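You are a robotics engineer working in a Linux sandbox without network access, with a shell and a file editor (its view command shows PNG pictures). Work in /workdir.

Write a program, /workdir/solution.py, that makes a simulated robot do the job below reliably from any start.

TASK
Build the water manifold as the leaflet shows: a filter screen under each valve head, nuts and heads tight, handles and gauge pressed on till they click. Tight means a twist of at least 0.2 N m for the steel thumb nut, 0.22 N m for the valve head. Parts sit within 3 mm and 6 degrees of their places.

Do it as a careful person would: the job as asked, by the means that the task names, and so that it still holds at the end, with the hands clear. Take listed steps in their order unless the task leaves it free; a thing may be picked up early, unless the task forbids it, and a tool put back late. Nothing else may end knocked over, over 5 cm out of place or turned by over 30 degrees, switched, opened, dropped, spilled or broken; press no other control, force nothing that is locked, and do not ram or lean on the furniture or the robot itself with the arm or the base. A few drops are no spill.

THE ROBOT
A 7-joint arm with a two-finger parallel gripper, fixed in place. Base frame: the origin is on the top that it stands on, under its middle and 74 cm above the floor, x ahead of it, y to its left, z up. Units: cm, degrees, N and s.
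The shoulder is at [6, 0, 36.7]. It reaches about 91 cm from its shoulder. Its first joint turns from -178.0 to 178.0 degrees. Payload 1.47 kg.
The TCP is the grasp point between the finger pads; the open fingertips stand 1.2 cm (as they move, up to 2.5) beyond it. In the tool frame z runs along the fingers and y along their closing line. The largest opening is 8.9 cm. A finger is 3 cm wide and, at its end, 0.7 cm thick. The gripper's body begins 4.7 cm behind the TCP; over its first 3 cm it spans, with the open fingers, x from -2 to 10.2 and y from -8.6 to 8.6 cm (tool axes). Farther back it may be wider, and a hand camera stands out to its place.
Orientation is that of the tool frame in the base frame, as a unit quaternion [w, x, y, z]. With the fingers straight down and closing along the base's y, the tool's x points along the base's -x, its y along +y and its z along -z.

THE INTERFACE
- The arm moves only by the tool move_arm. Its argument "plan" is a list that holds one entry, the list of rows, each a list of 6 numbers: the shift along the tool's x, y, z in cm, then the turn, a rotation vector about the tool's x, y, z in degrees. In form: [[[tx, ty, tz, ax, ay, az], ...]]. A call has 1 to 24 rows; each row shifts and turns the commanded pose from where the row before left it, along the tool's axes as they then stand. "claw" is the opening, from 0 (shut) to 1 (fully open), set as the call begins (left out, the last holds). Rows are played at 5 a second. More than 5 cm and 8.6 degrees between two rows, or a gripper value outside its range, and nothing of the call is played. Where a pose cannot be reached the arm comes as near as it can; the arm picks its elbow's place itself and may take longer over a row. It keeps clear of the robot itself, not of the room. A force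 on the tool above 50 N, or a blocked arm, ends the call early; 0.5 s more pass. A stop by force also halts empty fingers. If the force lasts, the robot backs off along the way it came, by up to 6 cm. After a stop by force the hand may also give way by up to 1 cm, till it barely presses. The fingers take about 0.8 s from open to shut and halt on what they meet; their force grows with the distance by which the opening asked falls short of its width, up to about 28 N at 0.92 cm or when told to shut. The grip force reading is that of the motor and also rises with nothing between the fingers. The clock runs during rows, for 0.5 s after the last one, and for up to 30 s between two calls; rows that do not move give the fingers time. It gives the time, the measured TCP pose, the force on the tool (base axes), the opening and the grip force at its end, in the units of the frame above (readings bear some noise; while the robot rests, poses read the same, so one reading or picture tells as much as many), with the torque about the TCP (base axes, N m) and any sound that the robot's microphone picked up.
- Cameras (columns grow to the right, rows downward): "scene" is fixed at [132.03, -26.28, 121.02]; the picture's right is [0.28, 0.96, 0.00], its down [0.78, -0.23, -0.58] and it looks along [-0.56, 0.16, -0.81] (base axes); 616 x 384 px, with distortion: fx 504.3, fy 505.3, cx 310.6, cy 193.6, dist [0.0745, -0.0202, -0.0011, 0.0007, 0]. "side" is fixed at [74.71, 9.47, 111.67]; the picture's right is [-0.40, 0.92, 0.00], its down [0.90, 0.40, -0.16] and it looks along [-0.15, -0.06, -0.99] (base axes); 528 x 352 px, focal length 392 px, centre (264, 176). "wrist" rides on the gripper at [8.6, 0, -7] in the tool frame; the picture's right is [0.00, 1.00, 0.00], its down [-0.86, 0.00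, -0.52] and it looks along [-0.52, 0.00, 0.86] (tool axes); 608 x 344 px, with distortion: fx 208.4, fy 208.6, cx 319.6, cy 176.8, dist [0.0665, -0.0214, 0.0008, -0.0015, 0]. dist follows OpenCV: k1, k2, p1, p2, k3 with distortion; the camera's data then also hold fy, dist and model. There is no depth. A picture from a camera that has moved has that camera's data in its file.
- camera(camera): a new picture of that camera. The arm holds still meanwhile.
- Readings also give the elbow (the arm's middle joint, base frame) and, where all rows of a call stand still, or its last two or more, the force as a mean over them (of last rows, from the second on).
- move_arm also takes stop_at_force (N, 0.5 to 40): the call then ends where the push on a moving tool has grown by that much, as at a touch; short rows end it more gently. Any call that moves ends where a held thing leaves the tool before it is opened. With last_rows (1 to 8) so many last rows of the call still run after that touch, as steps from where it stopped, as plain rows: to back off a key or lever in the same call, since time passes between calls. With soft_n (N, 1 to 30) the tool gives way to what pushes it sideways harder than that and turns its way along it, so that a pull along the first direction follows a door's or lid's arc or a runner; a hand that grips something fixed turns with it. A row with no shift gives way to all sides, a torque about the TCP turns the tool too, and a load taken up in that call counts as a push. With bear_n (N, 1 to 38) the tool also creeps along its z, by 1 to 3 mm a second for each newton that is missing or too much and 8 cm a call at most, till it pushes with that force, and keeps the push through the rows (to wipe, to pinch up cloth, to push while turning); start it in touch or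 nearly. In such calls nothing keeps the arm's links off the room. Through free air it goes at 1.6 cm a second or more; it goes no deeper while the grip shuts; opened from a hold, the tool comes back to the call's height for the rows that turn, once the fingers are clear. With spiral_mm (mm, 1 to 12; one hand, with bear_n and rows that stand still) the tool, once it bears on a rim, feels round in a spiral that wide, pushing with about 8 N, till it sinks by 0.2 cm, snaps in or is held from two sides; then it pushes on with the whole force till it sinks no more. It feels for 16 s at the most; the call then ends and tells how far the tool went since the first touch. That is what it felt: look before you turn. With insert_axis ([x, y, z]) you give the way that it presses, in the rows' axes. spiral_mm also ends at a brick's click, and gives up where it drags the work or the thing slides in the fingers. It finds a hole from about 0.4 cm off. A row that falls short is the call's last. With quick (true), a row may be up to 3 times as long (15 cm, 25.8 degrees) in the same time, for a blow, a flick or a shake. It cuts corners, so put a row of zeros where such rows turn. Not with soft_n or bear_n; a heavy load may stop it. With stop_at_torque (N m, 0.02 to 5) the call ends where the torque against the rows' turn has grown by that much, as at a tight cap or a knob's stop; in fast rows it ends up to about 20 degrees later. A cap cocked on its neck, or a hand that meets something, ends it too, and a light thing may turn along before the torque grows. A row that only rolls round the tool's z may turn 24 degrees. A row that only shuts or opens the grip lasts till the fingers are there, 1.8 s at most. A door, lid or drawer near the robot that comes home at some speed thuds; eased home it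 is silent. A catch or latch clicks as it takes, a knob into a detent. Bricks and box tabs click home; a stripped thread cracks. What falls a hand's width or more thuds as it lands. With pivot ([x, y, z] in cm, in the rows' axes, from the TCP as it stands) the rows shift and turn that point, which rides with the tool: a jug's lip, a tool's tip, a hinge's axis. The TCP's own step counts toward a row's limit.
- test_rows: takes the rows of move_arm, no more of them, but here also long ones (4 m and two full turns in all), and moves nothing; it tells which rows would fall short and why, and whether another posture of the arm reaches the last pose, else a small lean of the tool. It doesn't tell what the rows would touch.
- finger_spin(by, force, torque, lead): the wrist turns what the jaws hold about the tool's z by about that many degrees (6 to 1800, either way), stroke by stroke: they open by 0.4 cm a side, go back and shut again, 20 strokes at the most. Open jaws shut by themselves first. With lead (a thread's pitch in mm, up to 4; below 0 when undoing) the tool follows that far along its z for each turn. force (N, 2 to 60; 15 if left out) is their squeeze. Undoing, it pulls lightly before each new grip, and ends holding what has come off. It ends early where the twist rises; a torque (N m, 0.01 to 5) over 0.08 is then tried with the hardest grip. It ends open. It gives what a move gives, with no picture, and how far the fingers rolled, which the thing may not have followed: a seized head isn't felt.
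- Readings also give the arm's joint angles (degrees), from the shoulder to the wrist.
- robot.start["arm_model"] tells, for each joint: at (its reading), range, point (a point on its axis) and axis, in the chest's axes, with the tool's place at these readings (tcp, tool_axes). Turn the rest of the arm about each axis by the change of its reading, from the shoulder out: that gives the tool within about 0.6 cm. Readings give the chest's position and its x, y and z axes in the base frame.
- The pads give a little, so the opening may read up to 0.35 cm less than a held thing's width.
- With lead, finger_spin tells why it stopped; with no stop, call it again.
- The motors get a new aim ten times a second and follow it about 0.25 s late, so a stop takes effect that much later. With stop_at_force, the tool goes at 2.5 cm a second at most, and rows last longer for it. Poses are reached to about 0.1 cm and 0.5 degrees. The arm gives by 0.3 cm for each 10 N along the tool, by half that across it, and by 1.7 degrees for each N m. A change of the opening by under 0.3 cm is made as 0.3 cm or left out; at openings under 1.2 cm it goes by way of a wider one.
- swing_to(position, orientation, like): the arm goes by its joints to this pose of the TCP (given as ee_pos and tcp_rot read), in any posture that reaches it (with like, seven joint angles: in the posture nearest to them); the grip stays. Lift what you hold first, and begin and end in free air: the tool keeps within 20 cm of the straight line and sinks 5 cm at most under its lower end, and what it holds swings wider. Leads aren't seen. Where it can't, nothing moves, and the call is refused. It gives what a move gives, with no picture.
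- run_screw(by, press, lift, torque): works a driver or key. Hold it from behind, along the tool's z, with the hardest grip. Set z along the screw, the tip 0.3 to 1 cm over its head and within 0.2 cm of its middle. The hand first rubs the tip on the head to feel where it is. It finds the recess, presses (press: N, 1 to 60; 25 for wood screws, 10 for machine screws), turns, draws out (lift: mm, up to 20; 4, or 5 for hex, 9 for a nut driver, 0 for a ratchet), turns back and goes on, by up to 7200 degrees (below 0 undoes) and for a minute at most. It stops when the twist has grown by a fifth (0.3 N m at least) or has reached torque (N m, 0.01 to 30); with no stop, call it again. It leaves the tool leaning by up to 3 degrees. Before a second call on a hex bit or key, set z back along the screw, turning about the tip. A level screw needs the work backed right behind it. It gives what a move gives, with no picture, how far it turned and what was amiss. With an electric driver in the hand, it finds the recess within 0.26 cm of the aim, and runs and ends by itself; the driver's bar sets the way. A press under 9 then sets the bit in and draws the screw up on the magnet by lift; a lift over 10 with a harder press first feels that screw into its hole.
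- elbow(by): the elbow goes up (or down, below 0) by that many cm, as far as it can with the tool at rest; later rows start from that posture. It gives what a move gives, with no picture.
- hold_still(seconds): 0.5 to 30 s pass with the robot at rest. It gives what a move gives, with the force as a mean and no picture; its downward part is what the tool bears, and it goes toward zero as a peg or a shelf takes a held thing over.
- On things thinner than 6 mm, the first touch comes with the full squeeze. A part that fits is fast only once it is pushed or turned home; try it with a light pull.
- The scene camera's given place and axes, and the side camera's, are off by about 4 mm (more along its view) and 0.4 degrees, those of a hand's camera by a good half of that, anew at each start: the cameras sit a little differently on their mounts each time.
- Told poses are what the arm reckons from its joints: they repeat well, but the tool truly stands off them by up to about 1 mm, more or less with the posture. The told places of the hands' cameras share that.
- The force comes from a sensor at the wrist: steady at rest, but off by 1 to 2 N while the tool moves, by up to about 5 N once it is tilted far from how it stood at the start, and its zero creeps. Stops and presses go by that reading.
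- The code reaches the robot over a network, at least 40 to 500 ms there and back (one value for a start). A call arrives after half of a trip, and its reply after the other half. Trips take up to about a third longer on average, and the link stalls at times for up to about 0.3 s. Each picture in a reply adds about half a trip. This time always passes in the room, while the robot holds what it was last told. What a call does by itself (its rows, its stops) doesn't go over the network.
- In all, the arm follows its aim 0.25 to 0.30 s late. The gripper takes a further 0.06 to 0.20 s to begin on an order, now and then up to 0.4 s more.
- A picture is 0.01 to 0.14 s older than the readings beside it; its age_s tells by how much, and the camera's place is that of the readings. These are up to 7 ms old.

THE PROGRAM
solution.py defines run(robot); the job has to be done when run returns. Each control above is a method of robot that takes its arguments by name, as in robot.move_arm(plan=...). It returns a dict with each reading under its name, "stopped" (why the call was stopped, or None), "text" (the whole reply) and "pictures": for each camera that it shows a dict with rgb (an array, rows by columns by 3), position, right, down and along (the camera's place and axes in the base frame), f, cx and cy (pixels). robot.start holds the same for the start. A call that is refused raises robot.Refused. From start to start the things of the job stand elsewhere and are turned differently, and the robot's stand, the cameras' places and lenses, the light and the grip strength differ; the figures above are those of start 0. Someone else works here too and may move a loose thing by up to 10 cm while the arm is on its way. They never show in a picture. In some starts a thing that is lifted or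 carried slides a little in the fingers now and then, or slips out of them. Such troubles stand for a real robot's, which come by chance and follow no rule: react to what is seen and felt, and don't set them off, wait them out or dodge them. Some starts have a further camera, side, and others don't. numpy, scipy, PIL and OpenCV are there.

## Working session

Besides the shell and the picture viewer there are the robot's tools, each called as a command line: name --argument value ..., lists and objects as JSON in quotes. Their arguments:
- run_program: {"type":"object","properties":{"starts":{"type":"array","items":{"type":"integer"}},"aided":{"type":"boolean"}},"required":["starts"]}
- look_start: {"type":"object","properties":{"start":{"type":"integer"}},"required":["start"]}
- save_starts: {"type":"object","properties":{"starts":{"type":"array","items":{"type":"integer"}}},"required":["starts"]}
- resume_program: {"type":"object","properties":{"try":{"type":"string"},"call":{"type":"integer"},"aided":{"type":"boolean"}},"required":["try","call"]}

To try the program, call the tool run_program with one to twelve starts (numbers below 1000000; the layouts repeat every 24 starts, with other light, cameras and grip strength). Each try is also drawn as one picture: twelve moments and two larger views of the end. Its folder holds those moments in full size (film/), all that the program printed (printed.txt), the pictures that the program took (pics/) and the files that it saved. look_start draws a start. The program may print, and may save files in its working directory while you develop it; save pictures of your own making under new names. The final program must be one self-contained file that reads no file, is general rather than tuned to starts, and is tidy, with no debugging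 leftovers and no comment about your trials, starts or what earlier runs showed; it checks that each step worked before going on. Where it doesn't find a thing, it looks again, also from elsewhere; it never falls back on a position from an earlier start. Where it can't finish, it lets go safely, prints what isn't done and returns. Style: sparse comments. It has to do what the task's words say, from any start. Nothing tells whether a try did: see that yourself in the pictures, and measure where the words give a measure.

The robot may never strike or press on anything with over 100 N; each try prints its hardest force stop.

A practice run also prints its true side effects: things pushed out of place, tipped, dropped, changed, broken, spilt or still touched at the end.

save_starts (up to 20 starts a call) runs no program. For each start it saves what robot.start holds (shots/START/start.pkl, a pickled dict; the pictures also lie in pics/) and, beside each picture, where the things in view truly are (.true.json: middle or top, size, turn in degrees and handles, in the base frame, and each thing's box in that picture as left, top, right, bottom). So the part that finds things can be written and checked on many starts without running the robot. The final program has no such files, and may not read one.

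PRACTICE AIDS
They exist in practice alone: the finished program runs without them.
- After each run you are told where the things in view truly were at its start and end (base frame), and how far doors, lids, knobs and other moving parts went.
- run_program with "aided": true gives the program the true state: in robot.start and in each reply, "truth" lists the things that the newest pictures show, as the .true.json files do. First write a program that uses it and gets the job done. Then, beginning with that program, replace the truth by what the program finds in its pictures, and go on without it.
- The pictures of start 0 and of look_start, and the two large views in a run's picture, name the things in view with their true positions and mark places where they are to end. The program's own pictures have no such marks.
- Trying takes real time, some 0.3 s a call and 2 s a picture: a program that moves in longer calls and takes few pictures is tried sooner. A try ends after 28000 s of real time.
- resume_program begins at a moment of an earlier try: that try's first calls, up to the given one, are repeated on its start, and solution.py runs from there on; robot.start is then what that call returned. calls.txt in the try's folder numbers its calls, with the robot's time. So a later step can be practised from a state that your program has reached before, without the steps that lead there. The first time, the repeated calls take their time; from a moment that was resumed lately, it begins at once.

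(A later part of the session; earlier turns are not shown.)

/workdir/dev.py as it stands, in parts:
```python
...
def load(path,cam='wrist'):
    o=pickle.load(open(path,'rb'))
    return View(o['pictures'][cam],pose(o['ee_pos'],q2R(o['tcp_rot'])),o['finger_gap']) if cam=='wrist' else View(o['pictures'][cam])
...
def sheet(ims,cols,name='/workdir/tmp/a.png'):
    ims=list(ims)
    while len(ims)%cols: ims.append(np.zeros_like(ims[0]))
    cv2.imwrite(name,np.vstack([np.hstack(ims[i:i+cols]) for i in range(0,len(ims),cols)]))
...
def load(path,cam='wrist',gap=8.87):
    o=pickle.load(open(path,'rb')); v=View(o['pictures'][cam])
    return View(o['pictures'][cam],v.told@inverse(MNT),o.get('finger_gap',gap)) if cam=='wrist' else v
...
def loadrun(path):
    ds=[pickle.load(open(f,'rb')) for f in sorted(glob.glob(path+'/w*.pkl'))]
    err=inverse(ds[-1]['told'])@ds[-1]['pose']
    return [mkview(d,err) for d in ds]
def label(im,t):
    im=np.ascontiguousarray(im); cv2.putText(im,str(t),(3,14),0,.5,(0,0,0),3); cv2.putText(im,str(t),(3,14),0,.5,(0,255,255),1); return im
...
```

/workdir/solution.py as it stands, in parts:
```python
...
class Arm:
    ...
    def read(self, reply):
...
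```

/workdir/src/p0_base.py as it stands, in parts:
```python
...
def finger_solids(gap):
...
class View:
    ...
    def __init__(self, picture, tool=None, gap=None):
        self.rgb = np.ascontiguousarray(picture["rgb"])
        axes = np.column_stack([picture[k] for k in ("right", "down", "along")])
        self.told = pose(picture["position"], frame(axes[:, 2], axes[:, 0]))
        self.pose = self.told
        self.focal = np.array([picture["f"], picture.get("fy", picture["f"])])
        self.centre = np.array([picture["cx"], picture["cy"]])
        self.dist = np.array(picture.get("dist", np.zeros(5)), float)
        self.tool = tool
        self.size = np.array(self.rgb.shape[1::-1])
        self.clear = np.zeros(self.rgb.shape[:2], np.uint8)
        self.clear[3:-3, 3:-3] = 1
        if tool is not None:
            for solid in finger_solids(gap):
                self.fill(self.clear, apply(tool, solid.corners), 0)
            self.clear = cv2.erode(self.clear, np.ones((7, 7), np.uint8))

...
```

```bash
cd /workdir && cat src/p4_arm.py src/p5_look.py src/devhead.py src/devtools.py
```

```text
# ---------------------------------------------------------------- the arm

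class Kinematics:
    """Forward and inverse kinematics, for many postures at once."""

    def __init__(self, start):
        model = start["arm_model"]
        chest = pose(start["chest position"], np.array(start["chest axes"]).T)
        self.at = np.array(model["at"])
        self.points = apply(chest, model["point"])
        self.axes = unit(np.array(model["axis"]) @ chest[:3, :3].T)
        axes = np.array(model["tool_axes"])
        self.tool = chest @ pose(model["tcp"], frame(axes[2], axes[0]))
        self.low, self.high = (np.array(model["range"]) + (7, -7)).T
        self.low[3] = 33  # short of a straight elbow

    def forward(self, joints):
        """Tool poses, and a point on each joint's axis with that axis."""
        change = np.radians(np.atleast_2d(joints) - self.at)
        n = len(change)
        turns = Rotation.from_rotvec((change[..., None] * self.axes).reshape(-1, 3)).as_matrix()
        turns = turns.reshape(n, 7, 3, 3)
        R, t = np.broadcast_to(np.eye(3), (n, 3, 3)), np.zeros((n, 3))
        points, axes = [], []
        for i in range(7):
            points.append(R @ self.points[i] + t)
            axes.append(R @ self.axes[i])
            R = R @ turns[:, i]
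            t = points[-1] - R @ self.points[i]
        T = np.tile(np.eye(4), (n, 1, 1))
        T[:, :3, :3], T[:, :3, 3] = R, t
        return T @ self.tool, np.stack(points, 1), np.stack(axes, 1)

    def solve(self, targets, seeds, swivel=0.05, rounds=25):
        """Postures near the seeds that reach the targets, and which of them are usable."""
        targets = np.asarray(targets).reshape(-1, 4, 4)
        q = np.array(np.broadcast_to(seeds, (len(targets), 7)), float)
        freedom = np.array([1, 1, swivel, 1, 1, 1, 1])
        miss = np.ones(len(q))
        for _ in range(rounds):
            busy = np.flatnonzero(miss > 0.02)
            if not len(busy):
                break
            T, points, axes = self.forward(q[busy])
            error = np.c_[targets[busy, :3, 3] - T[:, :3, 3],
                          20 * rotvec(targets[busy, :3, :3] @ T[:, :3, :3].transpose(0, 2, 1))]
            miss[busy] = np.linalg.norm(error, axis=1)
            Jt = np.concatenate([np.cross(axes, T[:, None, :3, 3] - points), 20 * axes], 2) * freedom[:, None]
            damping = (0.05 + 0.3 * miss[busy])[:, None, None] * np.eye(6)
            step = Jt @ np.linalg.solve(Jt.transpose(0, 2, 1) @ Jt + damping, error[..., None])
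            step = np.degrees(step[..., 0]) * freedom
            q[busy] += step / np.maximum(1, np.abs(step).max(1, keepdims=True) / 30)
            q[:, 3] = np.maximum(q[:, 3], self.low[3] - 4)
        return q, (miss < 0.1) & self.allowed(q)

    def allowed(self, q):
        return ((q >= self.low) & (q <= self.high)).all(-1)

    def postures(self, targets, swivel=0):
        """Elbow-up postures for these tool poses, and which of them are usable."""
        targets = np.asarray(targets).reshape(-1, 4, 4)
        wrist = targets[:, :3, 3] - 24 * targets[:, :3, 2] - SHOULDER
        bearing = np.degrees(np.arctan2(wrist[:, 1], wrist[:, 0]))
        R = targets[:, :3, :3]
        yaw = np.degrees(np.arctan2(R[:, 1, 0] + R[:, 0, 1], R[:, 0, 0] - R[:, 1, 1]))
        seeds = np.tile([0.0, 30, swivel, 105, 0, 45, 0], (len(targets), 1))
        seeds[:, 0], seeds[:, 6] = bearing - 0.7 * swivel, wrap(bearing - yaw)
        q = self.solve(targets, seeds)[0]
        q[:, [4, 6]] = wrap(q[:, [4, 6]])
        return self.solve(targets, q, rounds=5)

    def links(self, joints):
        """Centres and radii of balls that cover the arm from the shoulder to the wrist."""
        _, points, axes = self.forward(joints)
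        shoulder, elbow, wrist = points[:, 1], points[:, 3], points[:, 5]
        upper, hinge, fore, across = axes[:, 2], axes[:, 3], axes[:, 4], axes[:, 5]
        balls = [(shoulder, 6.5), (shoulder + 8 * axes[:, 1], 6), (shoulder + 10 * upper + 5 * axes[:, 1], 6),
                 (shoulder + 18 * upper, 6), (elbow + 4 * hinge - 4 * upper, 6), (elbow, 6), (elbow - 8 * hinge, 6),
                 (wrist - 26 * fore - 6 * hinge, 6.5), (wrist - 26 * fore, 5.5), (wrist - 19 * fore, 5.5),
                 (wrist - 12 * fore - 4 * across, 5.5), (wrist - 6 * fore - 8 * across, 4.5),
                 (wrist - 8 * across, 5), (wrist - 3 * across, 5), (wrist + 2 * across, 5.5)]
        return np.stack([b[0] for b in balls], 1), np.array([b[1] for b in balls])


class Thing:
    """A part, and where it is taken to be."""

    def __init__(self, kind, T):
        self.kind, self.pose, self.fitted = kind, T, False


class Scene:
    """What stands in the room, and how far the robot keeps from it."""

    def __init__(self):
        self.bench = self.bracket = self.leaflet = None
        self.things = []

    def bodies(self, skip=()):
        things = [(t.kind.shape, t.pose) for t in self.things if t not in skip]
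        return things + ([(BRACKET, self.bracket)] if self.bracket is not None else [])

    def furniture_gap(self, points):
        gaps = [STAND.gap(points) - 0.8]
        gaps.append(points[..., 2] - 12 if self.bench is None else BENCH.gap(apply(inverse(self.bench), points)))
        if self.leaflet is not None:
            gaps.append(LEAFLET_STAND.gap(apply(inverse(self.leaflet), points)) - 0.8)
        return float(np.min(gaps))

    def gap(self, points, skip=()):
        """The least distance of these points from anything."""
        points = points.reshape(-1, 3)
        least = self.furniture_gap(points)
        points = points[points[:, 2] < 16]
        for shape, T in self.bodies(skip):
            near = points[np.linalg.norm(points - T[:3, 3], axis=1) < shape.radius + 3]
            if len(near):
                least = min(least, shape.gap(apply(inverse(T), near)).min())
        return least

    def cloud(self, centre, skip=()):
        """Points on the things round a place."""
        points = np.vstack([apply(T, shape.cloud) for shape, T in self.bodies(skip)])
        return points[np.linalg.norm(points - centre, axis=1) < 16]

    def hand_gap(self, tool, opening, cloud):
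        """The least distance of the hand from the furniture and from a cloud of points."""
        shape, points = hand_model(round(opening, 1))
        local = apply(inverse(tool), cloud)
        local = local[(local[:, 2] < 4) & ((np.abs(local[:, 0]) < 3) | (local[:, 2] < -3))]
        least = self.furniture_gap(apply(tool, points))
        return min(least, shape.gap(local).min()) if len(local) else least

    def arm_gap(self, centres, radii):
        least = (centres[..., 2] - radii - 9).min()
        if self.leaflet is not None:
            least = min(least, (leaflet_distance(apply(inverse(self.leaflet), centres)) - radii).min())
        return least


def leaflet_distance(points):
    slope = unit([0, 15.1, 26.5])
    nearest = np.clip(points[..., :1], -21.1, 21.1) * X + np.clip(points @ slope, 0, 30.5)[..., None] * slope
    return np.linalg.norm(points - nearest, axis=-1)


def row_between(A, B):
    step = inverse(A) @ B
    return [float(v) for v in np.r_[step[:3, 3], np.degrees(rotvec(step[:3, :3]))]]


def straight(A, B, step=4.5, degrees=8.0):
    """Evenly spaced poses after A, up to B."""
    twist = twist_between(A, B)
    n = int(np.ceil(max(distance(A, B) / step, np.degrees(np.linalg.norm(twist[3:])) / degrees, 1)))
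    return [nudged(A, twist * (i + 1) / n) for i in range(n)]


STILL = [0.0] * 6
WIDEST = 8.87


class Arm:
    """Moves the arm and keeps its latest readings."""

    def __init__(self, robot, scene):
        self.robot, self.scene = robot, scene
        self.kin = Kinematics(robot.start)
        self.load = None
        self.read(robot.start)

    def read(self, reply):
        w, x, y, z = reply["tcp_rot"]
        self.tool = pose(reply["ee_pos"], Rotation.from_quat([x, y, z, w]).as_matrix())
        self.joints = np.array(reply["joint angles"])
        self.opening = reply["finger_gap"]
        self.force = np.array(reply["force"])
        self.reply = reply
        return reply

    def play(self, rows, opening=None, **options):
        if opening is not None:
            options["claw"] = float(np.clip(opening / WIDEST, 0, 1))
        return self.read(self.robot.move_arm(plan=[rows], **options))

    def follow(self, poses, **options):
        """Goes through the poses; tells whether nothing stopped it."""
        poses = list(poses)
        while poses:
            poses = straight(self.tool, poses[0], 4.95, 8.5) + poses[1:]
            leg, poses = poses[:24], poses[24:]
            reply = self.play([row_between(a, b) for a, b in zip([self.tool] + leg, leg)], **options)
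            options.pop("opening", None)
            if reply["stopped"] or not self.is_at(leg[-1], 1.2, 4):
                return False
        return True

    def is_at(self, T, cm, degrees):
        return distance(self.tool, T) < cm and np.linalg.norm(twist_between(self.tool, T)[3:]) < np.radians(degrees)

    def line(self, target, step=3.0, **options):
        return self.follow(straight(self.tool, target, step), **options)

    def swing(self, joints):
        T = self.kin.forward(joints)[0][0]
        x, y, z, w = Rotation.from_matrix(T[:3, :3]).as_quat()
        try:
            self.read(self.robot.swing_to(position=T[:3, 3].tolist(), orientation=[w, x, y, z], like=joints.tolist()))
        except self.robot.Refused:
            return False
        return self.is_at(T, 1.2, 4)

    def room(self, joints, opening):
        """The least distance of arm, hand and load from the scene, over these postures."""
        points, skip = hand_model(round(opening, 1))[1], ()
        if self.load:
            thing, hold = self.load
            points, skip = np.vstack([points, apply(hold, thing.kind.shape.wire(2.0))]), (thing,)
        tools = self.kin.forward(joints)[0]
        points = points @ tools[:, :3, :3].transpose(0, 2, 1) + tools[:, None, :3, 3]
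        return min(self.scene.gap(points, skip), self.scene.arm_gap(*self.kin.links(joints)))

    def raised(self, joints, height):
        """A posture with the tool that much higher, drawn toward mid-reach."""
        T = self.kin.forward(joints)[0][0]
        out = (T[:3, 3] - SHOULDER) * (1, 1, 0)
        reach = np.linalg.norm(out)
        pull = np.clip(np.clip(reach, 36, 62) - reach, -0.6 * height, 0.6 * height)
        q, usable = self.kin.solve(shifted(T, height * Z + pull * unit(out)), joints)
        return q[0] if usable[0] else None

    def route(self, start, goal, opening):
        """Postures along a free way from start to goal."""
        need = min(2.0, self.room(start, opening) - 0.2, self.room(goal, opening) - 0.2)
        for rise, fall in ((0, 0), (0, 5), (5, 0), (6, 6), (12, 12), (20, 20), (30, 30)):
            stops = [start, self.raised(start, rise), self.raised(goal, fall), goal]
            if any(q is None for q in stops):
                continue
            path = np.vstack([np.linspace(a, b, int(np.abs(b - a).max()) + 2) for a, b in zip(stops, stops[1:])])
            if self.room(path[::2], opening) >= need:
                return path
        return None

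    def travel(self, goal, opening=None, first=()):
        """Goes through the poses in first, then by a free way to the posture goal."""
        widest = max(self.opening, opening or 0)
        start = self.joints
        for T in first:
            start = self.kin.solve(T, start, swivel=1)[0][0]
        path = self.route(start, goal, widest)
        if path is None:
            return False
        poses, previous = [self.tool, *first], None
        for T in self.kin.forward(path)[0]:
            row = row_between(poses[-1], T)
            if previous is not None and (np.linalg.norm(row[:3]) > 4.9 or np.linalg.norm(row[3:]) > 8.5):
                poses += straight(poses[-1], previous, 4.95, 8.55)
            previous = T
        poses += straight(poses[-1], previous, 4.95, 8.55)
        arrived = self.follow(poses[1:], opening=opening)
        if arrived and np.abs(self.joints - goal).max() < 40:
            return True
        if self.reply["stopped"] or self.room(np.linspace(self.joints, goal, 30), widest) < 1.5:
            return arrived
        return self.swing(goal) or (arrived and self.is_at(previous, 1.2, 4))


# ---------------------------------------------------------------- looking

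def joint_time(a, b):
    """About the seconds that the arm takes between postures."""
    return (np.abs(a - b) / np.array([25, 25, 40, 35, 43, 43, 43])).max(-1)


def downward(yaw):
    return turn(Z, yaw) @ frame(-Z, X)


class Eyes:
    """Takes pictures and keeps the scene up to date."""

    def __init__(self, robot, arm, scene):
        self.robot, self.arm, self.scene = robot, arm, scene
        self.mount_error = np.eye(4)

    def snap(self):
        reply = self.robot.camera(camera="wrist")
        view = View(reply["pictures"]["wrist"], self.arm.tool, self.arm.opening)
        view.pose = view.told @ self.mount_error
        keep_view(self, view, reply)  #DEV
        return view

    def go_to_any(self, tools, costs):
        joints, usable = self.arm.kin.postures(tools)
        costs = np.asarray(costs) + joint_time(joints, self.arm.joints) + np.abs(joints[:, 4]) / 40
        opening = None if self.arm.load else WIDEST
        free = (i for i in np.argsort(costs) if usable[i] and self.arm.room(joints[i], WIDEST) > 2.2)
        return any(self.arm.travel(joints[i], opening) for i in itertools.islice(free, 4))

    def look_at(self, point, reach, slant=0, side=None):
        """A picture from about this far and this slant, if wanted from a given side; None if out of reach."""
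        tools, costs = [], []
        for lean, bearing, yaw in itertools.product((0, 15, 30, 45), range(0, 360, 45), range(0, 360, 30)):
            tilt = turn(turn(Z, bearing) @ Y, lean)
            tools.append(pose(point + reach * tilt @ Z, tilt @ downward(yaw)) @ inverse(CAMERA_MOUNT))
            costs.append(abs(lean - slant) / 8 + angle(tools[-1][:3, 2], -Z) / 40
                         + (0 if side is None else abs(wrap(bearing - side)) / 20))
        return self.snap() if self.go_to_any(tools, costs) else None

    def search_bracket(self):
        views = [View(p) for name, p in self.robot.start["pictures"].items() if name != "wrist"]
        bracket = spot_bracket(views)
        for bearing in (-45, 0, 45, 90, -90):
            if bracket is not None:
                break
            place = SHOULDER + turn(Z, bearing) @ [45, 0, 0]
            if self.go_to_any([pose(place, downward(bearing + a)) for a in (-90, 0, 90)], 0):
                views = views[-3:] + [self.snap(), View(self.robot.camera(camera="scene")["pictures"]["scene"])]
                bracket = spot_bracket(views[-2:])
        if bracket is None:
            raise Trouble("the bracket is nowhere to be seen")
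        return bracket, views

    def survey(self):
        arm, scene = self.arm, self.scene
        arm.line(shifted(arm.tool, max(0, 35 - arm.tool[2, 3]) * Z), 4.5)
        bracket, fixed = self.search_bracket()
        scene.bench = scene.bracket = bracket
        scene.leaflet = find_leaflet(fixed, bracket)
        bearing, way = heading(bracket[:3, 3] - SHOULDER), -np.sign(arm.joints[6])
        views = []
        for height, yaw in ((32, 120), (17, 90), (17, 0), (17, -90)):
            rotation = downward(bearing + way * yaw)
            tools = [pose(apply(bracket, (0, -y, height + up)), rotation) for y in (2, 7, 12) for up in (0, 5, 10)]
            if self.go_to_any(tools, 3 * np.arange(len(tools))):
                views.append(self.snap())
            if len(views) == 1:
                scene.leaflet = find_leaflet(fixed + views, bracket)
        if len(views) < 3:
            raise Trouble("the bracket can't be looked at from above")
        self.mount_error, bracket = calibrate(views, bracket)
        scene.bench = scene.bracket = bracket
        scene.leaflet = find_leaflet(fixed + views, bracket)
        for x, y in ((20, 8), (38, 2), (40, -14), (20, -18), (0, -20), (-20, -18), (-38, -12), (-38, 6), (-18, 10)):
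            views.append(self.look_at(apply(bracket, (x, y, 2)), 27))
        return [v for v in views if v is not None]
import os; os.environ['OPENBLAS_NUM_THREADS']='1'; os.environ['OMP_NUM_THREADS']='1'
import cv2; cv2.setNumThreads(1)

import pickle, time
VIEWS=[]
T0=time.time()
def keep_view(eyes,view,reply):
    d=dict(truth=reply.get('truth'),rgb=view.rgb,told=view.told,pose=view.pose,tool=view.tool,gap=eyes.arm.opening,joints=eyes.arm.joints,t=eyes.arm.reply['t'],focal=view.focal,centre=view.centre,dist=view.dist,bench=eyes.scene.bench,bracket=eyes.scene.bracket,leaflet=eyes.scene.leaflet,
      things=[(t.kind.name,t.pose,t.fitted) for t in eyes.scene.things],load=(eyes.scene.things.index(eyes.arm.load[0]),eyes.arm.load[1]) if eyes.arm.load else None)
    pickle.dump(d,open('w%03d.pkl'%len(VIEWS),'wb')); VIEWS.append(0)
def note(*a):
    print(*[np.round(x,2) if isinstance(x,(np.ndarray,float)) else x for x in a],file=open('log.txt','a'))
```

```bash
cd /workdir && cat dev.py truth.py col.py e3.py; cat exlib.py
```

```text
exec(open("/workdir/src/devhead.py").read())
import pickle,glob,sys
for f in sorted(glob.glob('/workdir/src/p*.py')): exec(compile(open(f).read(),f,'exec'))
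def q2R(q): return Rotation.from_quat([q[1],q[2],q[3],q[0]]).as_matrix()
def load(path,cam='wrist'):
    o=pickle.load(open(path,'rb'))
    return View(o['pictures'][cam],pose(o['ee_pos'],q2R(o['tcp_rot'])),o['finger_gap']) if cam=='wrist' else View(o['pictures'][cam])
def crop(v,items,centre=None,half=None,out=450,col=(0,255,0),img=None,grid=False):
    img=v.rgb if img is None else img
    if centre is None:
        uv=np.vstack([v.project(apply(T,s.corners)) for s,T in items]); centre=(uv.min(0)+uv.max(0))/2; half=half or (uv.max(0)-uv.min(0)).max()/2+8
    k=out/(2*half); M=np.array([[k,0,out/2-k*centre[0]],[0,k,out/2-k*centre[1]]])
    im=cv2.warpAffine(np.ascontiguousarray(img[:,:,::-1]),M,(out,out),flags=cv2.INTER_CUBIC)
    for s,T in items:
        e,f=s.visible_edges(apply(inverse(T),v.eye),4/k/v.scale(T[:3,3]))
        for u in v.project(apply(T,s.edge_points(e,f)[0])):
            u=M@[*u,1]
            if 0<=u[0]<out-1 and 0<=u[1]<out-1: im[int(round(u[1])),int(round(u[0]))]=col
    return im
def sheet(ims,cols,name='/workdir/tmp/a.png'):
    ims=list(ims)
    while len(ims)%cols: ims.append(np.zeros_like(ims[0]))
    cv2.imwrite(name,np.vstack([np.hstack(ims[i:i+cols]) for i in range(0,len(ims),cols)]))
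def ortho(v,T,xr,yr,k=40,grid=1):
    xs=np.arange(xr[0],xr[1],1/k); ys=np.arange(yr[1],yr[0],-1/k); G=np.stack([*np.meshgrid(xs,ys),np.zeros((len(ys),len(xs)))],-1)
    uv=v.project(apply(T,G)).astype(np.float32); im=cv2.remap(np.ascontiguousarray(v.rgb[:,:,::-1]),uv[...,0],uv[...,1],cv2.INTER_CUBIC)
    for x in np.arange(np.ceil(xr[0]/grid)*grid,xr[1],grid):
        cv2.putText(im,'%g'%x,(int((x-xr[0])*k)-6,12),0,.4,(0,255,0),1)
        for y in np.arange(np.ceil(yr[0]/grid)*grid,yr[1],grid): cv2.drawMarker(im,(int(round((x-xr[0])*k)),int(round((yr[1]-y)*k))),(0,255,0),0,5)
    for y in np.arange(np.ceil(yr[0]/grid)*grid,yr[1],grid): cv2.putText(im,'%g'%y,(0,int((yr[1]-y)*k)+4),0,.4,(0,255,0),1)
    return im
MNT=pose((8.55,0,-7.03),frame((-0.5166,0,0.8562),Y))
def load(path,cam='wrist',gap=8.87):
    o=pickle.load(open(path,'rb')); v=View(o['pictures'][cam])
    return View(o['pictures'][cam],v.told@inverse(MNT),o.get('finger_gap',gap)) if cam=='wrist' else v
import os
def mkview(d,err=None):
    T=d['told']; v=View(dict(rgb=d['rgb'],position=T[:3,3],right=T[:3,0],down=T[:3,1],along=T[:3,2],f=d['focal'][0],fy=d['focal'][1],cx=d['centre'][0],cy=d['centre'][1],dist=d['dist']),d['tool'],d['gap'])
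    v.pose=d['pose'] if err is None else v.told@err; v.d=d
    return v
def loadrun(path):
    ds=[pickle.load(open(f,'rb')) for f in sorted(glob.glob(path+'/w*.pkl'))]
    err=inverse(ds[-1]['told'])@ds[-1]['pose']
    return [mkview(d,err) for d in ds]
def label(im,t):
    im=np.ascontiguousarray(im); cv2.putText(im,str(t),(3,14),0,.5,(0,0,0),3); cv2.putText(im,str(t),(3,14),0,.5,(0,255,255),1); return im
def best(V,p,n=4,r=1.5):
    c=[]; p=np.array(p,float)
    for v in V:
        u=v.project(p); m=r*v.scale(p)
        if (p-v.eye)@v.pose[:3,2]>0 and all(v.shows(u+np.array(d)) for d in((0,0),(m,0),(-m,0),(0,m),(0,-m))): c.append((-v.scale(p),len(c),v))
    return [x[2] for x in sorted(c)[:n]]
import json,numpy as np,glob
def things(s):
    seen={}
    for f in glob.glob(f'/workdir/shots/{s}/pics/000_*.true.json'):
        for t in json.load(open(f))['things']:
            seen[(t['name'],tuple(t['centre']))]=t
    return [t for k,t in sorted(seen.items())]
from dev import *
rng=np.random.default_rng(0)
S={}
for run in sorted(glob.glob('runs/015*')):
    V=loadrun(run); B=V[-1].d['bracket']
    tr={(t['name'],tuple(t['centre'])):t for v in V for t in v.d['truth']}
    if run.endswith('24'): print([k for k in tr if 'handle' in k[0] or k[0] not in('filter screen','valve head','clamp bar')])
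    for v in V[4:]:
        c=mat_colours(v,B)
        def add(k,P):
            P=np.array(P,float).reshape(-1,3); u=v.project(P); ok=v.shows(u)&(np.linalg.norm((P-v.eye)[:,:2],axis=1)<28)
            if ok.any(): S.setdefault(k,[]).extend(sample(c,u[ok][None])[0])
        cs=np.array([t['centre'] for t in tr.values()])
        for k,P in (('mat',rng.uniform([-41,-17,1.2],[41,13,1.2],(600,3))),('wood',np.vstack([rng.uniform([-55,-22,0],[-44,12,0],(100,3)),rng.uniform([44,-22,0],[52,10,0],(100,3)),rng.uniform([-44,-22.5,0],[44,-20,0],(100,3))]))):
            P=P[((abs(P[:,0])>18)|(abs(P[:,1])>13))&~((P[:,0]<-10)&(P[:,1]>-16)&(k=='mat'))]; P=apply(B,P); P=P[np.linalg.norm(P[:,None]-cs,axis=2).min(1)>5]; add(k,P)
        for t in tr.values():
            p=np.array(t['centre']); n=t['name']; a=rng.uniform(0,6.28,12); ring=np.c_[np.cos(a),np.sin(a),0*a]
            if n=='valve head': add('brass',p+ring*.7)
            elif t['tilt']: continue
            elif n=='steel thumb nut': add('steel',p+ring*.8+Z*.9)
            elif n=='clamp bar': add('steel',p+Z*.7+np.outer([-5,-3,-1,1,3,5],turn(Z,t['yaw'])@Y))
            elif n=='filter screen':
                add('white',p+ring*.3+Z*1.3)
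                if angle(v.eye-p,Z)>25: add('mesh',p+.74*unit((v.eye-p)*(1,1,0))+ring*.1)
            elif 'handle' in n: add(n.split()[0],p+ring*1.15+Z*.9)
            elif 'gauge' in n: add('dial',p+ring*.9+Z*2)
        add('brown',apply(B,(7,-14.7,2.6))+ring*1.1)
pickle.dump(S,open('tmp/col.pkl','wb'))
cols=dict(mat=(0,160,0),wood=(0,120,255),brass=(0,220,220),steel=(255,0,255),white=(255,255,255),dial=(255,255,0),mesh=(120,120,120),red=(0,0,255),blue=(255,80,0),brown=(60,60,130))
ims=[np.zeros((700,800,3),np.uint8) for _ in range(2)]
for k in cols:
    r,g,b=np.array(S[k]).T
    print(k,len(r),*[f'{n} {np.percentile(x,[1,10,50,90,99]).round(2)}' for n,x in (('g',g),('g-b',g-b),('r-g',r-g),('r-b',r-b))])
    for im,(x,y) in zip(ims,((g-b,(r-g)*1.5),(r-b,g*.4))):
        u=(400+x*400).astype(int).clip(0,799); w=(400-y*400).astype(int).clip(0,699); im[w,u]=cols[k]
for im in ims:
    for t in np.arange(-1,1.01,.25): cv2.line(im,(int(400+t*400),395),(int(400+t*400),405),(200,200,200)); cv2.line(im,(395,int(400+t*400)),(405,int(400+t*400)),(200,200,200))
sheet([cv2.dilate(i,np.ones((2,2))) for i in ims],2)
def run(robot):
    import resource
    cv2.setNumThreads(1)
    scene=Scene(); arm=Arm(robot,scene); eyes=Eyes(robot,arm,scene)
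    pickle.dump(robot.start,open('start.pkl','wb'))
    tr=arm.travel
    def travel(goal,*a,**k):
        t=arm.reply['t']; w=time.time(); r=tr(goal,*a,**k); note('travel',r,goal.round(0),(arm.joints-goal).round(0),arm.reply['stopped'],arm.reply['t']-t,'wall',time.time()-w,time.time()-T0); return r
    arm.travel=travel
    eyes.survey()
    note('cpu',time.process_time(),'mem',resource.getrusage(0).ru_maxrss/1000)
import os
class Kind:
    def __init__(s,name,shape): s.name,s.shape=name,shape
class Ex:
    def __init__(s,robot):
        s.robot=robot
        if 'arm_model' not in robot.start:
            st=pickle.load(open('/workdir/shots/0/start.pkl','rb')); r=robot.hold_still(seconds=.5); robot.start={**st,**r}
        s.scene=Scene(); s.arm=Arm(robot,s.scene); s.eyes=Eyes(robot,s.arm,s.scene)
        d=pickle.load(open('/workdir/runs/008_start0/w016.pkl','rb'))
        s.B=s.scene.bench=s.scene.bracket=d['bracket']; s.scene.leaflet=d['leaflet']; s.eyes.mount_error=inverse(d['told'])@d['pose']
    def say(s,tag,full=False):
        r=s.arm.reply; note(tag,'t',r['t'],'B',apply(inverse(s.B),r['ee_pos']),'F',r['force'],'M',r['ft_torque'],'gap',r['finger_gap'],r['grasp_force'],r['stopped'],[l for l in r['text'].split('\n') if l.split(':')[0] not in('t','ee_pos','tcp_rot','force','ft_torque','finger_gap','grasp_force','joint angles','elbow','chest position','chest axes') and not l.startswith('joints allow') and not l.startswith('stopped in')])
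    def go(s,T,opening=None):
        q,ok=s.arm.kin.postures(T); assert ok[0],q
        assert s.arm.travel(q[0],opening),s.arm.reply['text']
    def pick(s,tool,opening,to=0):
        s.go(shifted(tool@pose((0,0,-3)),6*Z),opening); s.arm.line(tool@pose((0,0,-2))); s.arm.line(tool,1,stop_at_force=8); s.say('at')
        s.arm.play([STILL]*3,to); s.say('shut'); s.arm.line(shifted(s.arm.tool,9*Z-3*unit(tool[:3,3]*(1,1,0))),2); s.arm.play([STILL]*3); s.say('lifted'); s.eyes.snap()
    def hover(s,tool,h):
        s.go(shifted(tool,(h+7)*Z)); s.arm.line(shifted(tool,h*Z),2); s.arm.line(shifted(tool,h*Z)); s.say('hover'); note(twist_between(s.arm.tool,shifted(tool,h*Z))); s.eyes.snap()
    def leave(s,opening):
        s.arm.play([STILL]*3,opening); s.say('open'); s.arm.line(shifted(s.arm.tool,8*Z),2); s.eyes.snap(); s.truth()
    def truth(s):
        r=s.robot.camera(camera='wrist')
        for t in r.get('truth',[]):
            p=apply(inverse(s.B),t['centre'])
            if abs(p[0])<14 and abs(p[1])<10: note('    ',t['name'],p,wrap(t['yaw']-135),t['tilt'],{k:v for k,v in t.items() if k not in('name','centre','size','yaw','tilt','box','foot_top_z')})
def grip(z,pitch=0,spin=0,x=0):
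    "tool in part frame: fingertip centre at height z"
    return pose((x,0,z),turn(Z,spin)@turn(Y,pitch)@downward(0))@pose((0,0,-2.5))
```

```bash
cd /workdir; cat e5.py e6.py e7.py | head -150
```

```text
def run(robot):
    e=Ex(robot); a=e.arm; B=e.B
    for P,x in ((flat_pose(66.36,-.86,2.1,135),10.3),(flat_pose(72.97,-9.7,2.1,135),-10.3)):
        g=grip(-.45,0,180)
        e.pick(P@g,4.2)
        T=B@flat_pose(x,0,7.7,0)@g
        e.hover(T,1.6)
        a.line(T,.15,stop_at_force=3); e.say('down'); e.truth()
        a.play([STILL]*5,bear_n=5); e.say('bear'); e.truth()
        if x>0:
            for i in range(3):
                a.play([[0,0,0,0,0,20]]*3,bear_n=4,stop_at_torque=.1); e.say('turn'); e.truth()
            a.play([STILL]*2,3.5); e.say('open'); e.truth()
            a.play([[0,0,0,0,0,-20]]*9); e.say('back')
        for i in range(6):
            a.read(robot.finger_spin(by=720,lead=1.0,torque=.3)); e.say('spin'); e.truth()
            if a.reply['stopped']: break
        e.leave(4)
    for P,x,y in ((flat_pose(68.39,-5.06,2.5,135),5.5,4.4),(flat_pose(33.11,-10.15,2.5,135),-5.5,-4.4)):
        g=grip(.3,0,180)
        e.pick(P@g,3.2)
        T=B@flat_pose(x-.07,y,6.8+1.3,0)@g
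        e.hover(T,.6)
        a.line(shifted(T,-1.4*Z),.15,stop_at_force=3); e.say('down'); e.truth()
        e.leave(2.6)
def choose(kin,P,ph):
    c=[]
    for sp,pi,dx,z in itertools.product((90,270),(ph,-ph),np.arange(-1.2,1.21,.1),np.arange(-2,-1,.1)):
        g=pose((0,0,z),turn(Z,sp)@turn(Y,pi)@downward(0))@pose((dx,0,-2.45)); H=hand_model(3.6)[1]
        u,v=apply(P@g,H)[:,2].min()-1.2,apply(g,H)[:,2].min()+2.45
        if min(u,v)>.18: c.append((u+v,len(c),g))
    return min(c)[2]
def run(robot):
    e=Ex(robot); a=e.arm; B=e.B
    for P,x,y in ((pose((43.92,15.61,2.75),turn(Z,-101+90)@turn(X,90)),5.5,4.4),(pose((36.99,19.22,2.75),turn(Z,-60+90)@turn(X,90)),-5.6,-4.45)):
        g=choose(a.kin,P,57 if x>0 else 33)
        e.pick(P@g,5.2)
        T=B@flat_pose(-20,-4,1.2+2.45,0)
        c=[T@flat_pose(0,0,0,yaw) for yaw in range(0,360,15)]; q,ok=a.kin.postures([t@g for t in c])
        T=c[int(np.argmin(np.abs(q[:,4])+1000*~ok+np.abs(q[:,6])*.3))]
        e.hover(T@g,1.0); a.line(shifted(T@g,-.3*Z),.15,stop_at_force=3); e.say('down')
        a.play([STILL]*3,5.2); a.line(a.tool@pose((0,0,-5))); a.line(shifted(a.tool,8*Z)); e.eyes.snap()
        t=[t for t in robot.camera(camera='wrist')['truth'] if t['name']=='valve head' and np.linalg.norm(t['centre']-T[:3,3])<3][0]; note(t,T[:3,3],heading(T[:3,0]))
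        T=flat_pose(*t['centre'],t['yaw'])
        g=min((grip(-1.7,0,sp) for sp in range(0,360,60)),key=lambda g:angle((T@g)[:3,0],T[:3,3]))
        e.pick(T@g,5.2)
        T=B@flat_pose(x,y,6.8+2.45,0); T[:3,:3]=turn(Z,t['yaw']); T=T@g
        e.hover(T,1.8)
        a.line(shifted(T,-1.4*Z),.15,stop_at_force=4); e.say('down'); e.truth()
        a.play([STILL]*5,bear_n=5,soft_n=1); e.say('bear'); e.truth()
        for i in range(8):
            a.read(robot.finger_spin(by=360,lead=1.5,torque=.33)); e.say('spin'); e.truth()
            if a.reply['stopped']: break
        e.leave(5)
def run(robot):
    e=Ex(robot); a=e.arm; B=e.B
    P=flat_pose(33.84,-1.34,2.1,-55+180)
    g=grip(-.5,0,180)
    e.pick(P@g,5.0)
    T=flat_pose(43.5,-9.6,10.65+.9,125)@g
    e.hover(T,.6)
    a.line(shifted(T,-1.4*Z),.15,stop_at_force=3); e.say('down'); e.truth()
    for f in (5,10,15,20,25,30,35):
        a.play([STILL]*6,bear_n=f); e.say('bear %d'%f); e.truth()
    a.line(shifted(a.tool,.6*Z),.1,stop_at_force=3); e.say('pull'); e.truth()
    e.leave(5)
    P=flat_pose(34.36,12.38,3.2,135)
    g=grip(.2,0,180)
    e.pick(P@g,6.0)
    T=B@flat_pose(-.03,-4.37,6.8+2,0)@g
    e.hover(T,.6)
    a.line(shifted(T,-1.8*Z),.15,stop_at_force=3); e.say('down'); e.truth()
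    for f in (5,10,15,20,25,30,35):
        a.play([STILL]*6,bear_n=f); e.say('bear %d'%f); e.truth()
    a.line(shifted(a.tool,.6*Z),.1,stop_at_force=3); e.say('pull'); e.truth()
    e.leave(5.5)
    note(list(a.reply))
```

View /workdir/start0/pics/000_scene.png

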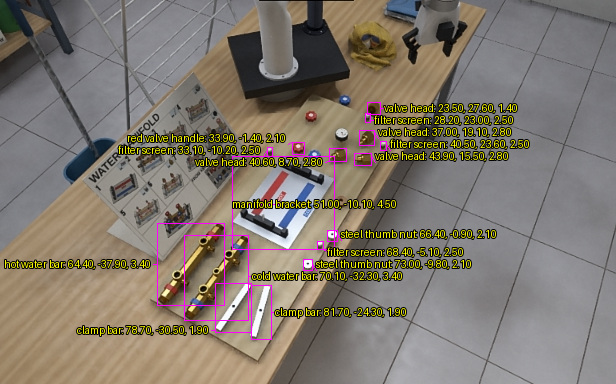

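```bash
cd /workdir && cat show.py && cat > sv.py <<'E'
from dev import *
V=loadrun(sys.argv[1])
sheet([label(v.rgb[:,:,::-1].copy(),i) for i,v in enumerate(V)][1:13],3)
E
rm -f tmp/a.png; python sv.py runs/015_start32
```

```text
from dev import *
run=sorted(glob.glob('runs/'+sys.argv[1]+'*'))[0] if not os.path.isdir('runs/'+sys.argv[1]) else 'runs/'+sys.argv[1]
fs=sorted(glob.glob(run+'/w*.pkl')); idx=eval(sys.argv[2]) if len(sys.argv)>2 else range(len(fs))
if os.path.exists('tmp/a.png'): os.remove('tmp/a.png')
sheet([label(pickle.load(open(fs[i],'rb'))['rgb'][:,:,::-1],i) for i in idx],3 if len(idx)>4 else 2)
```

View /workdir/tmp/a.png

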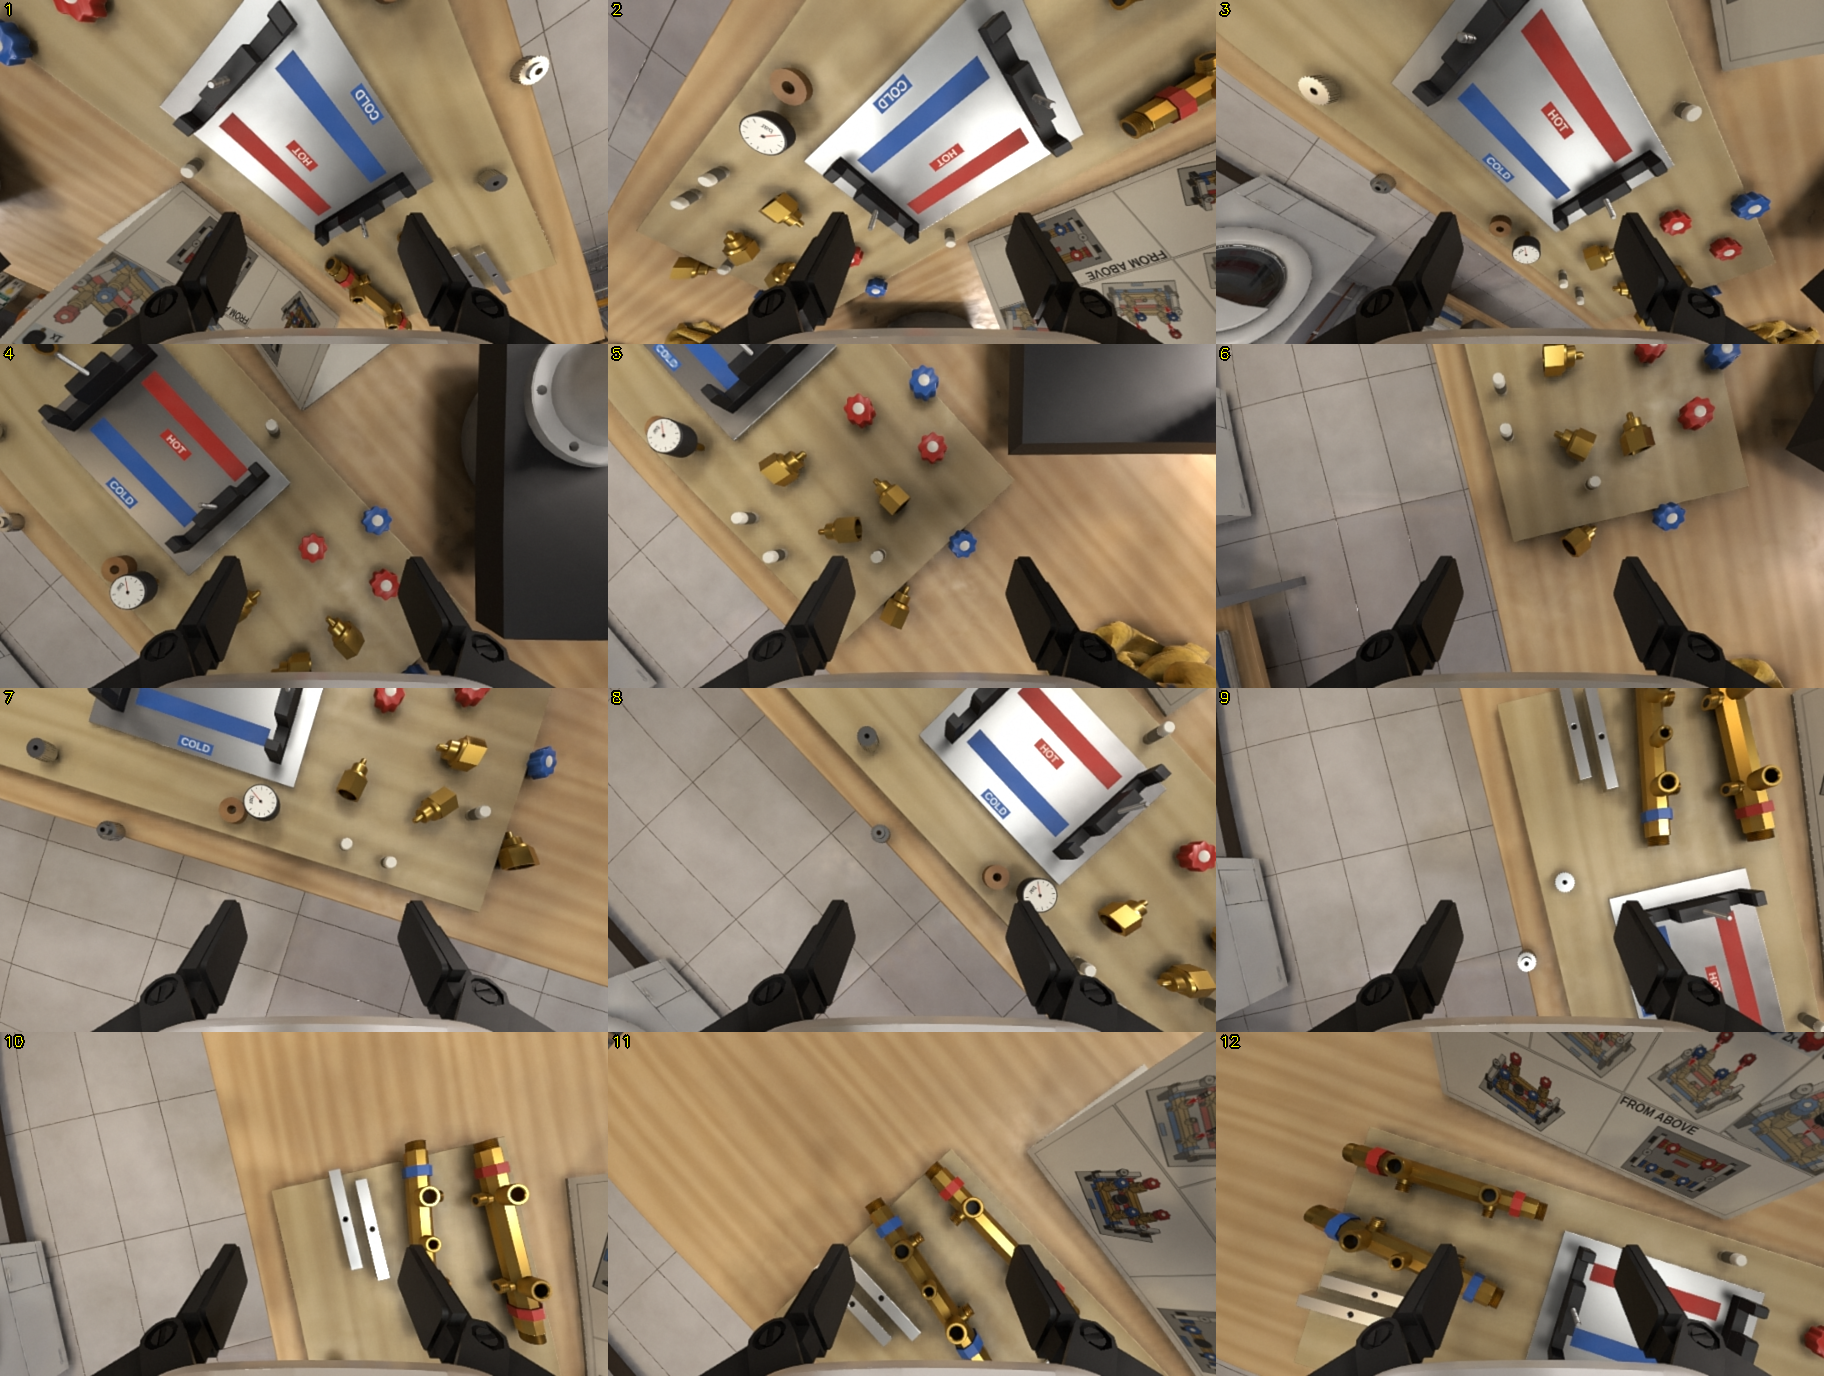

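```bash
cd /workdir && cat runs/015_start28/log.txt | cut -c1-150 | tail -12; python - <<'E'
import pickle
d=pickle.load(open('/workdir/runs/015_start32/w005.pkl','rb'))
print(d['truth'][:3])
for s in (24,28,32,33): 
    d=pickle.load(open(f'/workdir/runs/015_start{s}/w005.pkl','rb')); print(d['focal'],d['centre'],d['dist'])
E
```

```text
travel True [ 87.   4.  -0. 138. -18.  66. 159.] [-37.   1.  37.  -1.  -2.   1.   2.] None 2.3 wall 1.4 33.07
travel True [ 72.  34.  -0.  93.  -9.  83. 166.] [-19.   2.  24.  -1. -12.   3.   9.] None 2.0 wall 1.03 35.04
travel True [ 45.  40.  -0.  84.  -8.  87. 167.] [-9.  1. 12. -1. -7.  1.  4.] None 4.0 wall 2.19 38.36
travel False [ 28.  55.  -0.  58. -16.  94. 151.] [  8. -14.  12.  25.   1.  -6.  21.] None 0.0 wall 0.05 39.54
travel False [ 28.  55.  -0.  58. -16.  94. 151.] [  8. -14.  12.  25.   1.  -6.  21.] None 0.0 wall 0.06 39.61
travel False [ 28.  55.  -0.  58. -16.  94. 151.] [  8. -14.  12.  25.   1.  -6.  21.] None 0.0 wall 0.06 39.67
travel False [ 28.  55.  -0.  58. -16.  94. 151.] [  8. -14.  12.  25.   1.  -6.  21.] None 0.0 wall 0.09 39.76
travel True [ 16.  55.  -0.  61. -31.  76. 116.] [-3.  0.  6.  0. -4.  1.  2.] None 4.9 wall 2.67 42.68
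travel True [ -2.  53.  -0.  68. -36.  48.  80.] [-5.  1.  8. -1. -7.  3.  2.] None 2.2 wall 1.19 44.68
travel True [-12.  45.  -0.  80. -38.  55. 101.] [-0.  0.  0. -0. -0.  0.  0.] None 2.2 wall 1.19 46.72
travel True [ -8.  36.  -0.  90. -19.  79. 149.] [ 2. -0. -3.  1.  2. -1. -1.] None 2.8 wall 1.53 49.04
cpu 7.48 mem 163.02
[{'name': 'manifold bracket', 'centre': [50.0, 2.6, 4.5], 'size': [27.0, 18.0, 6.5], 'yaw': 133.0, 'tilt': 0, 'foot_top_z': [1.2, 7.7]}, {'name': 'hot water bar', 'centre': [62.9, -25.4, 3.4], 'size': [25.0, 4.3, 4.3], 'yaw': 133.0, 'tilt': 0, 'foot_top_z': [1.2, 5.5]}, {'name': 'cold water bar', 'centre': [70.9, -20.5, 3.4], 'size': [25.0, 4.3, 4.3], 'yaw': -55.0, 'tilt': 0, 'foot_top_z': [1.2, 5.5]}]
[208.4 208.6] [319.6 176.8] [ 0.0665 -0.0214  0.0008 -0.0015  0.    ]
[208.4 208.6] [319.6 176.8] [ 0.0665 -0.0214  0.0008 -0.0015  0.    ]
[208.4 208.6] [319.6 176.8] [ 0.0665 -0.0214  0.0008 -0.0015  0.    ]
[208.4 208.6] [319.6 176.8] [ 0.0665 -0.0214  0.0008 -0.0015  0.    ]
```

```bash
cd /workdir && python - <<'E'
import re
p='src/p5_look.py'; s=open(p).read()
s=s.replace("""        for lean, bearing, yaw in itertools.product((0, 15, 30, 45), range(0, 360, 45), range(0, 360, 30)):
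""","""        leans = [(0, 0), *itertools.product((15, 30, 45), range(0, 360, 45))]
        for (lean, bearing), yaw in itertools.product(leans, range(0, 360, 30)):
""")
open(p,'w').write(s)
p='src/p0_base.py'; s=open(p).read()
s=s.replace("""        if tool is not None:
            for solid in finger_solids(gap):""","""        if tool is not None:
            self.clear[-20:] = 0
            for solid in finger_solids(gap):""")
open(p,'w').write(s)
E
cat > mk.sh <<'E'
#!/bin/sh
# dev build: mk.sh [extra files]
cd /workdir; cat src/devhead.py src/p*.py src/devtools.py "$@" > solution.py; python -m py_compile solution.py
E
chmod +x mk.sh; ./mk.sh e3.py
```

```text
(no output)
```

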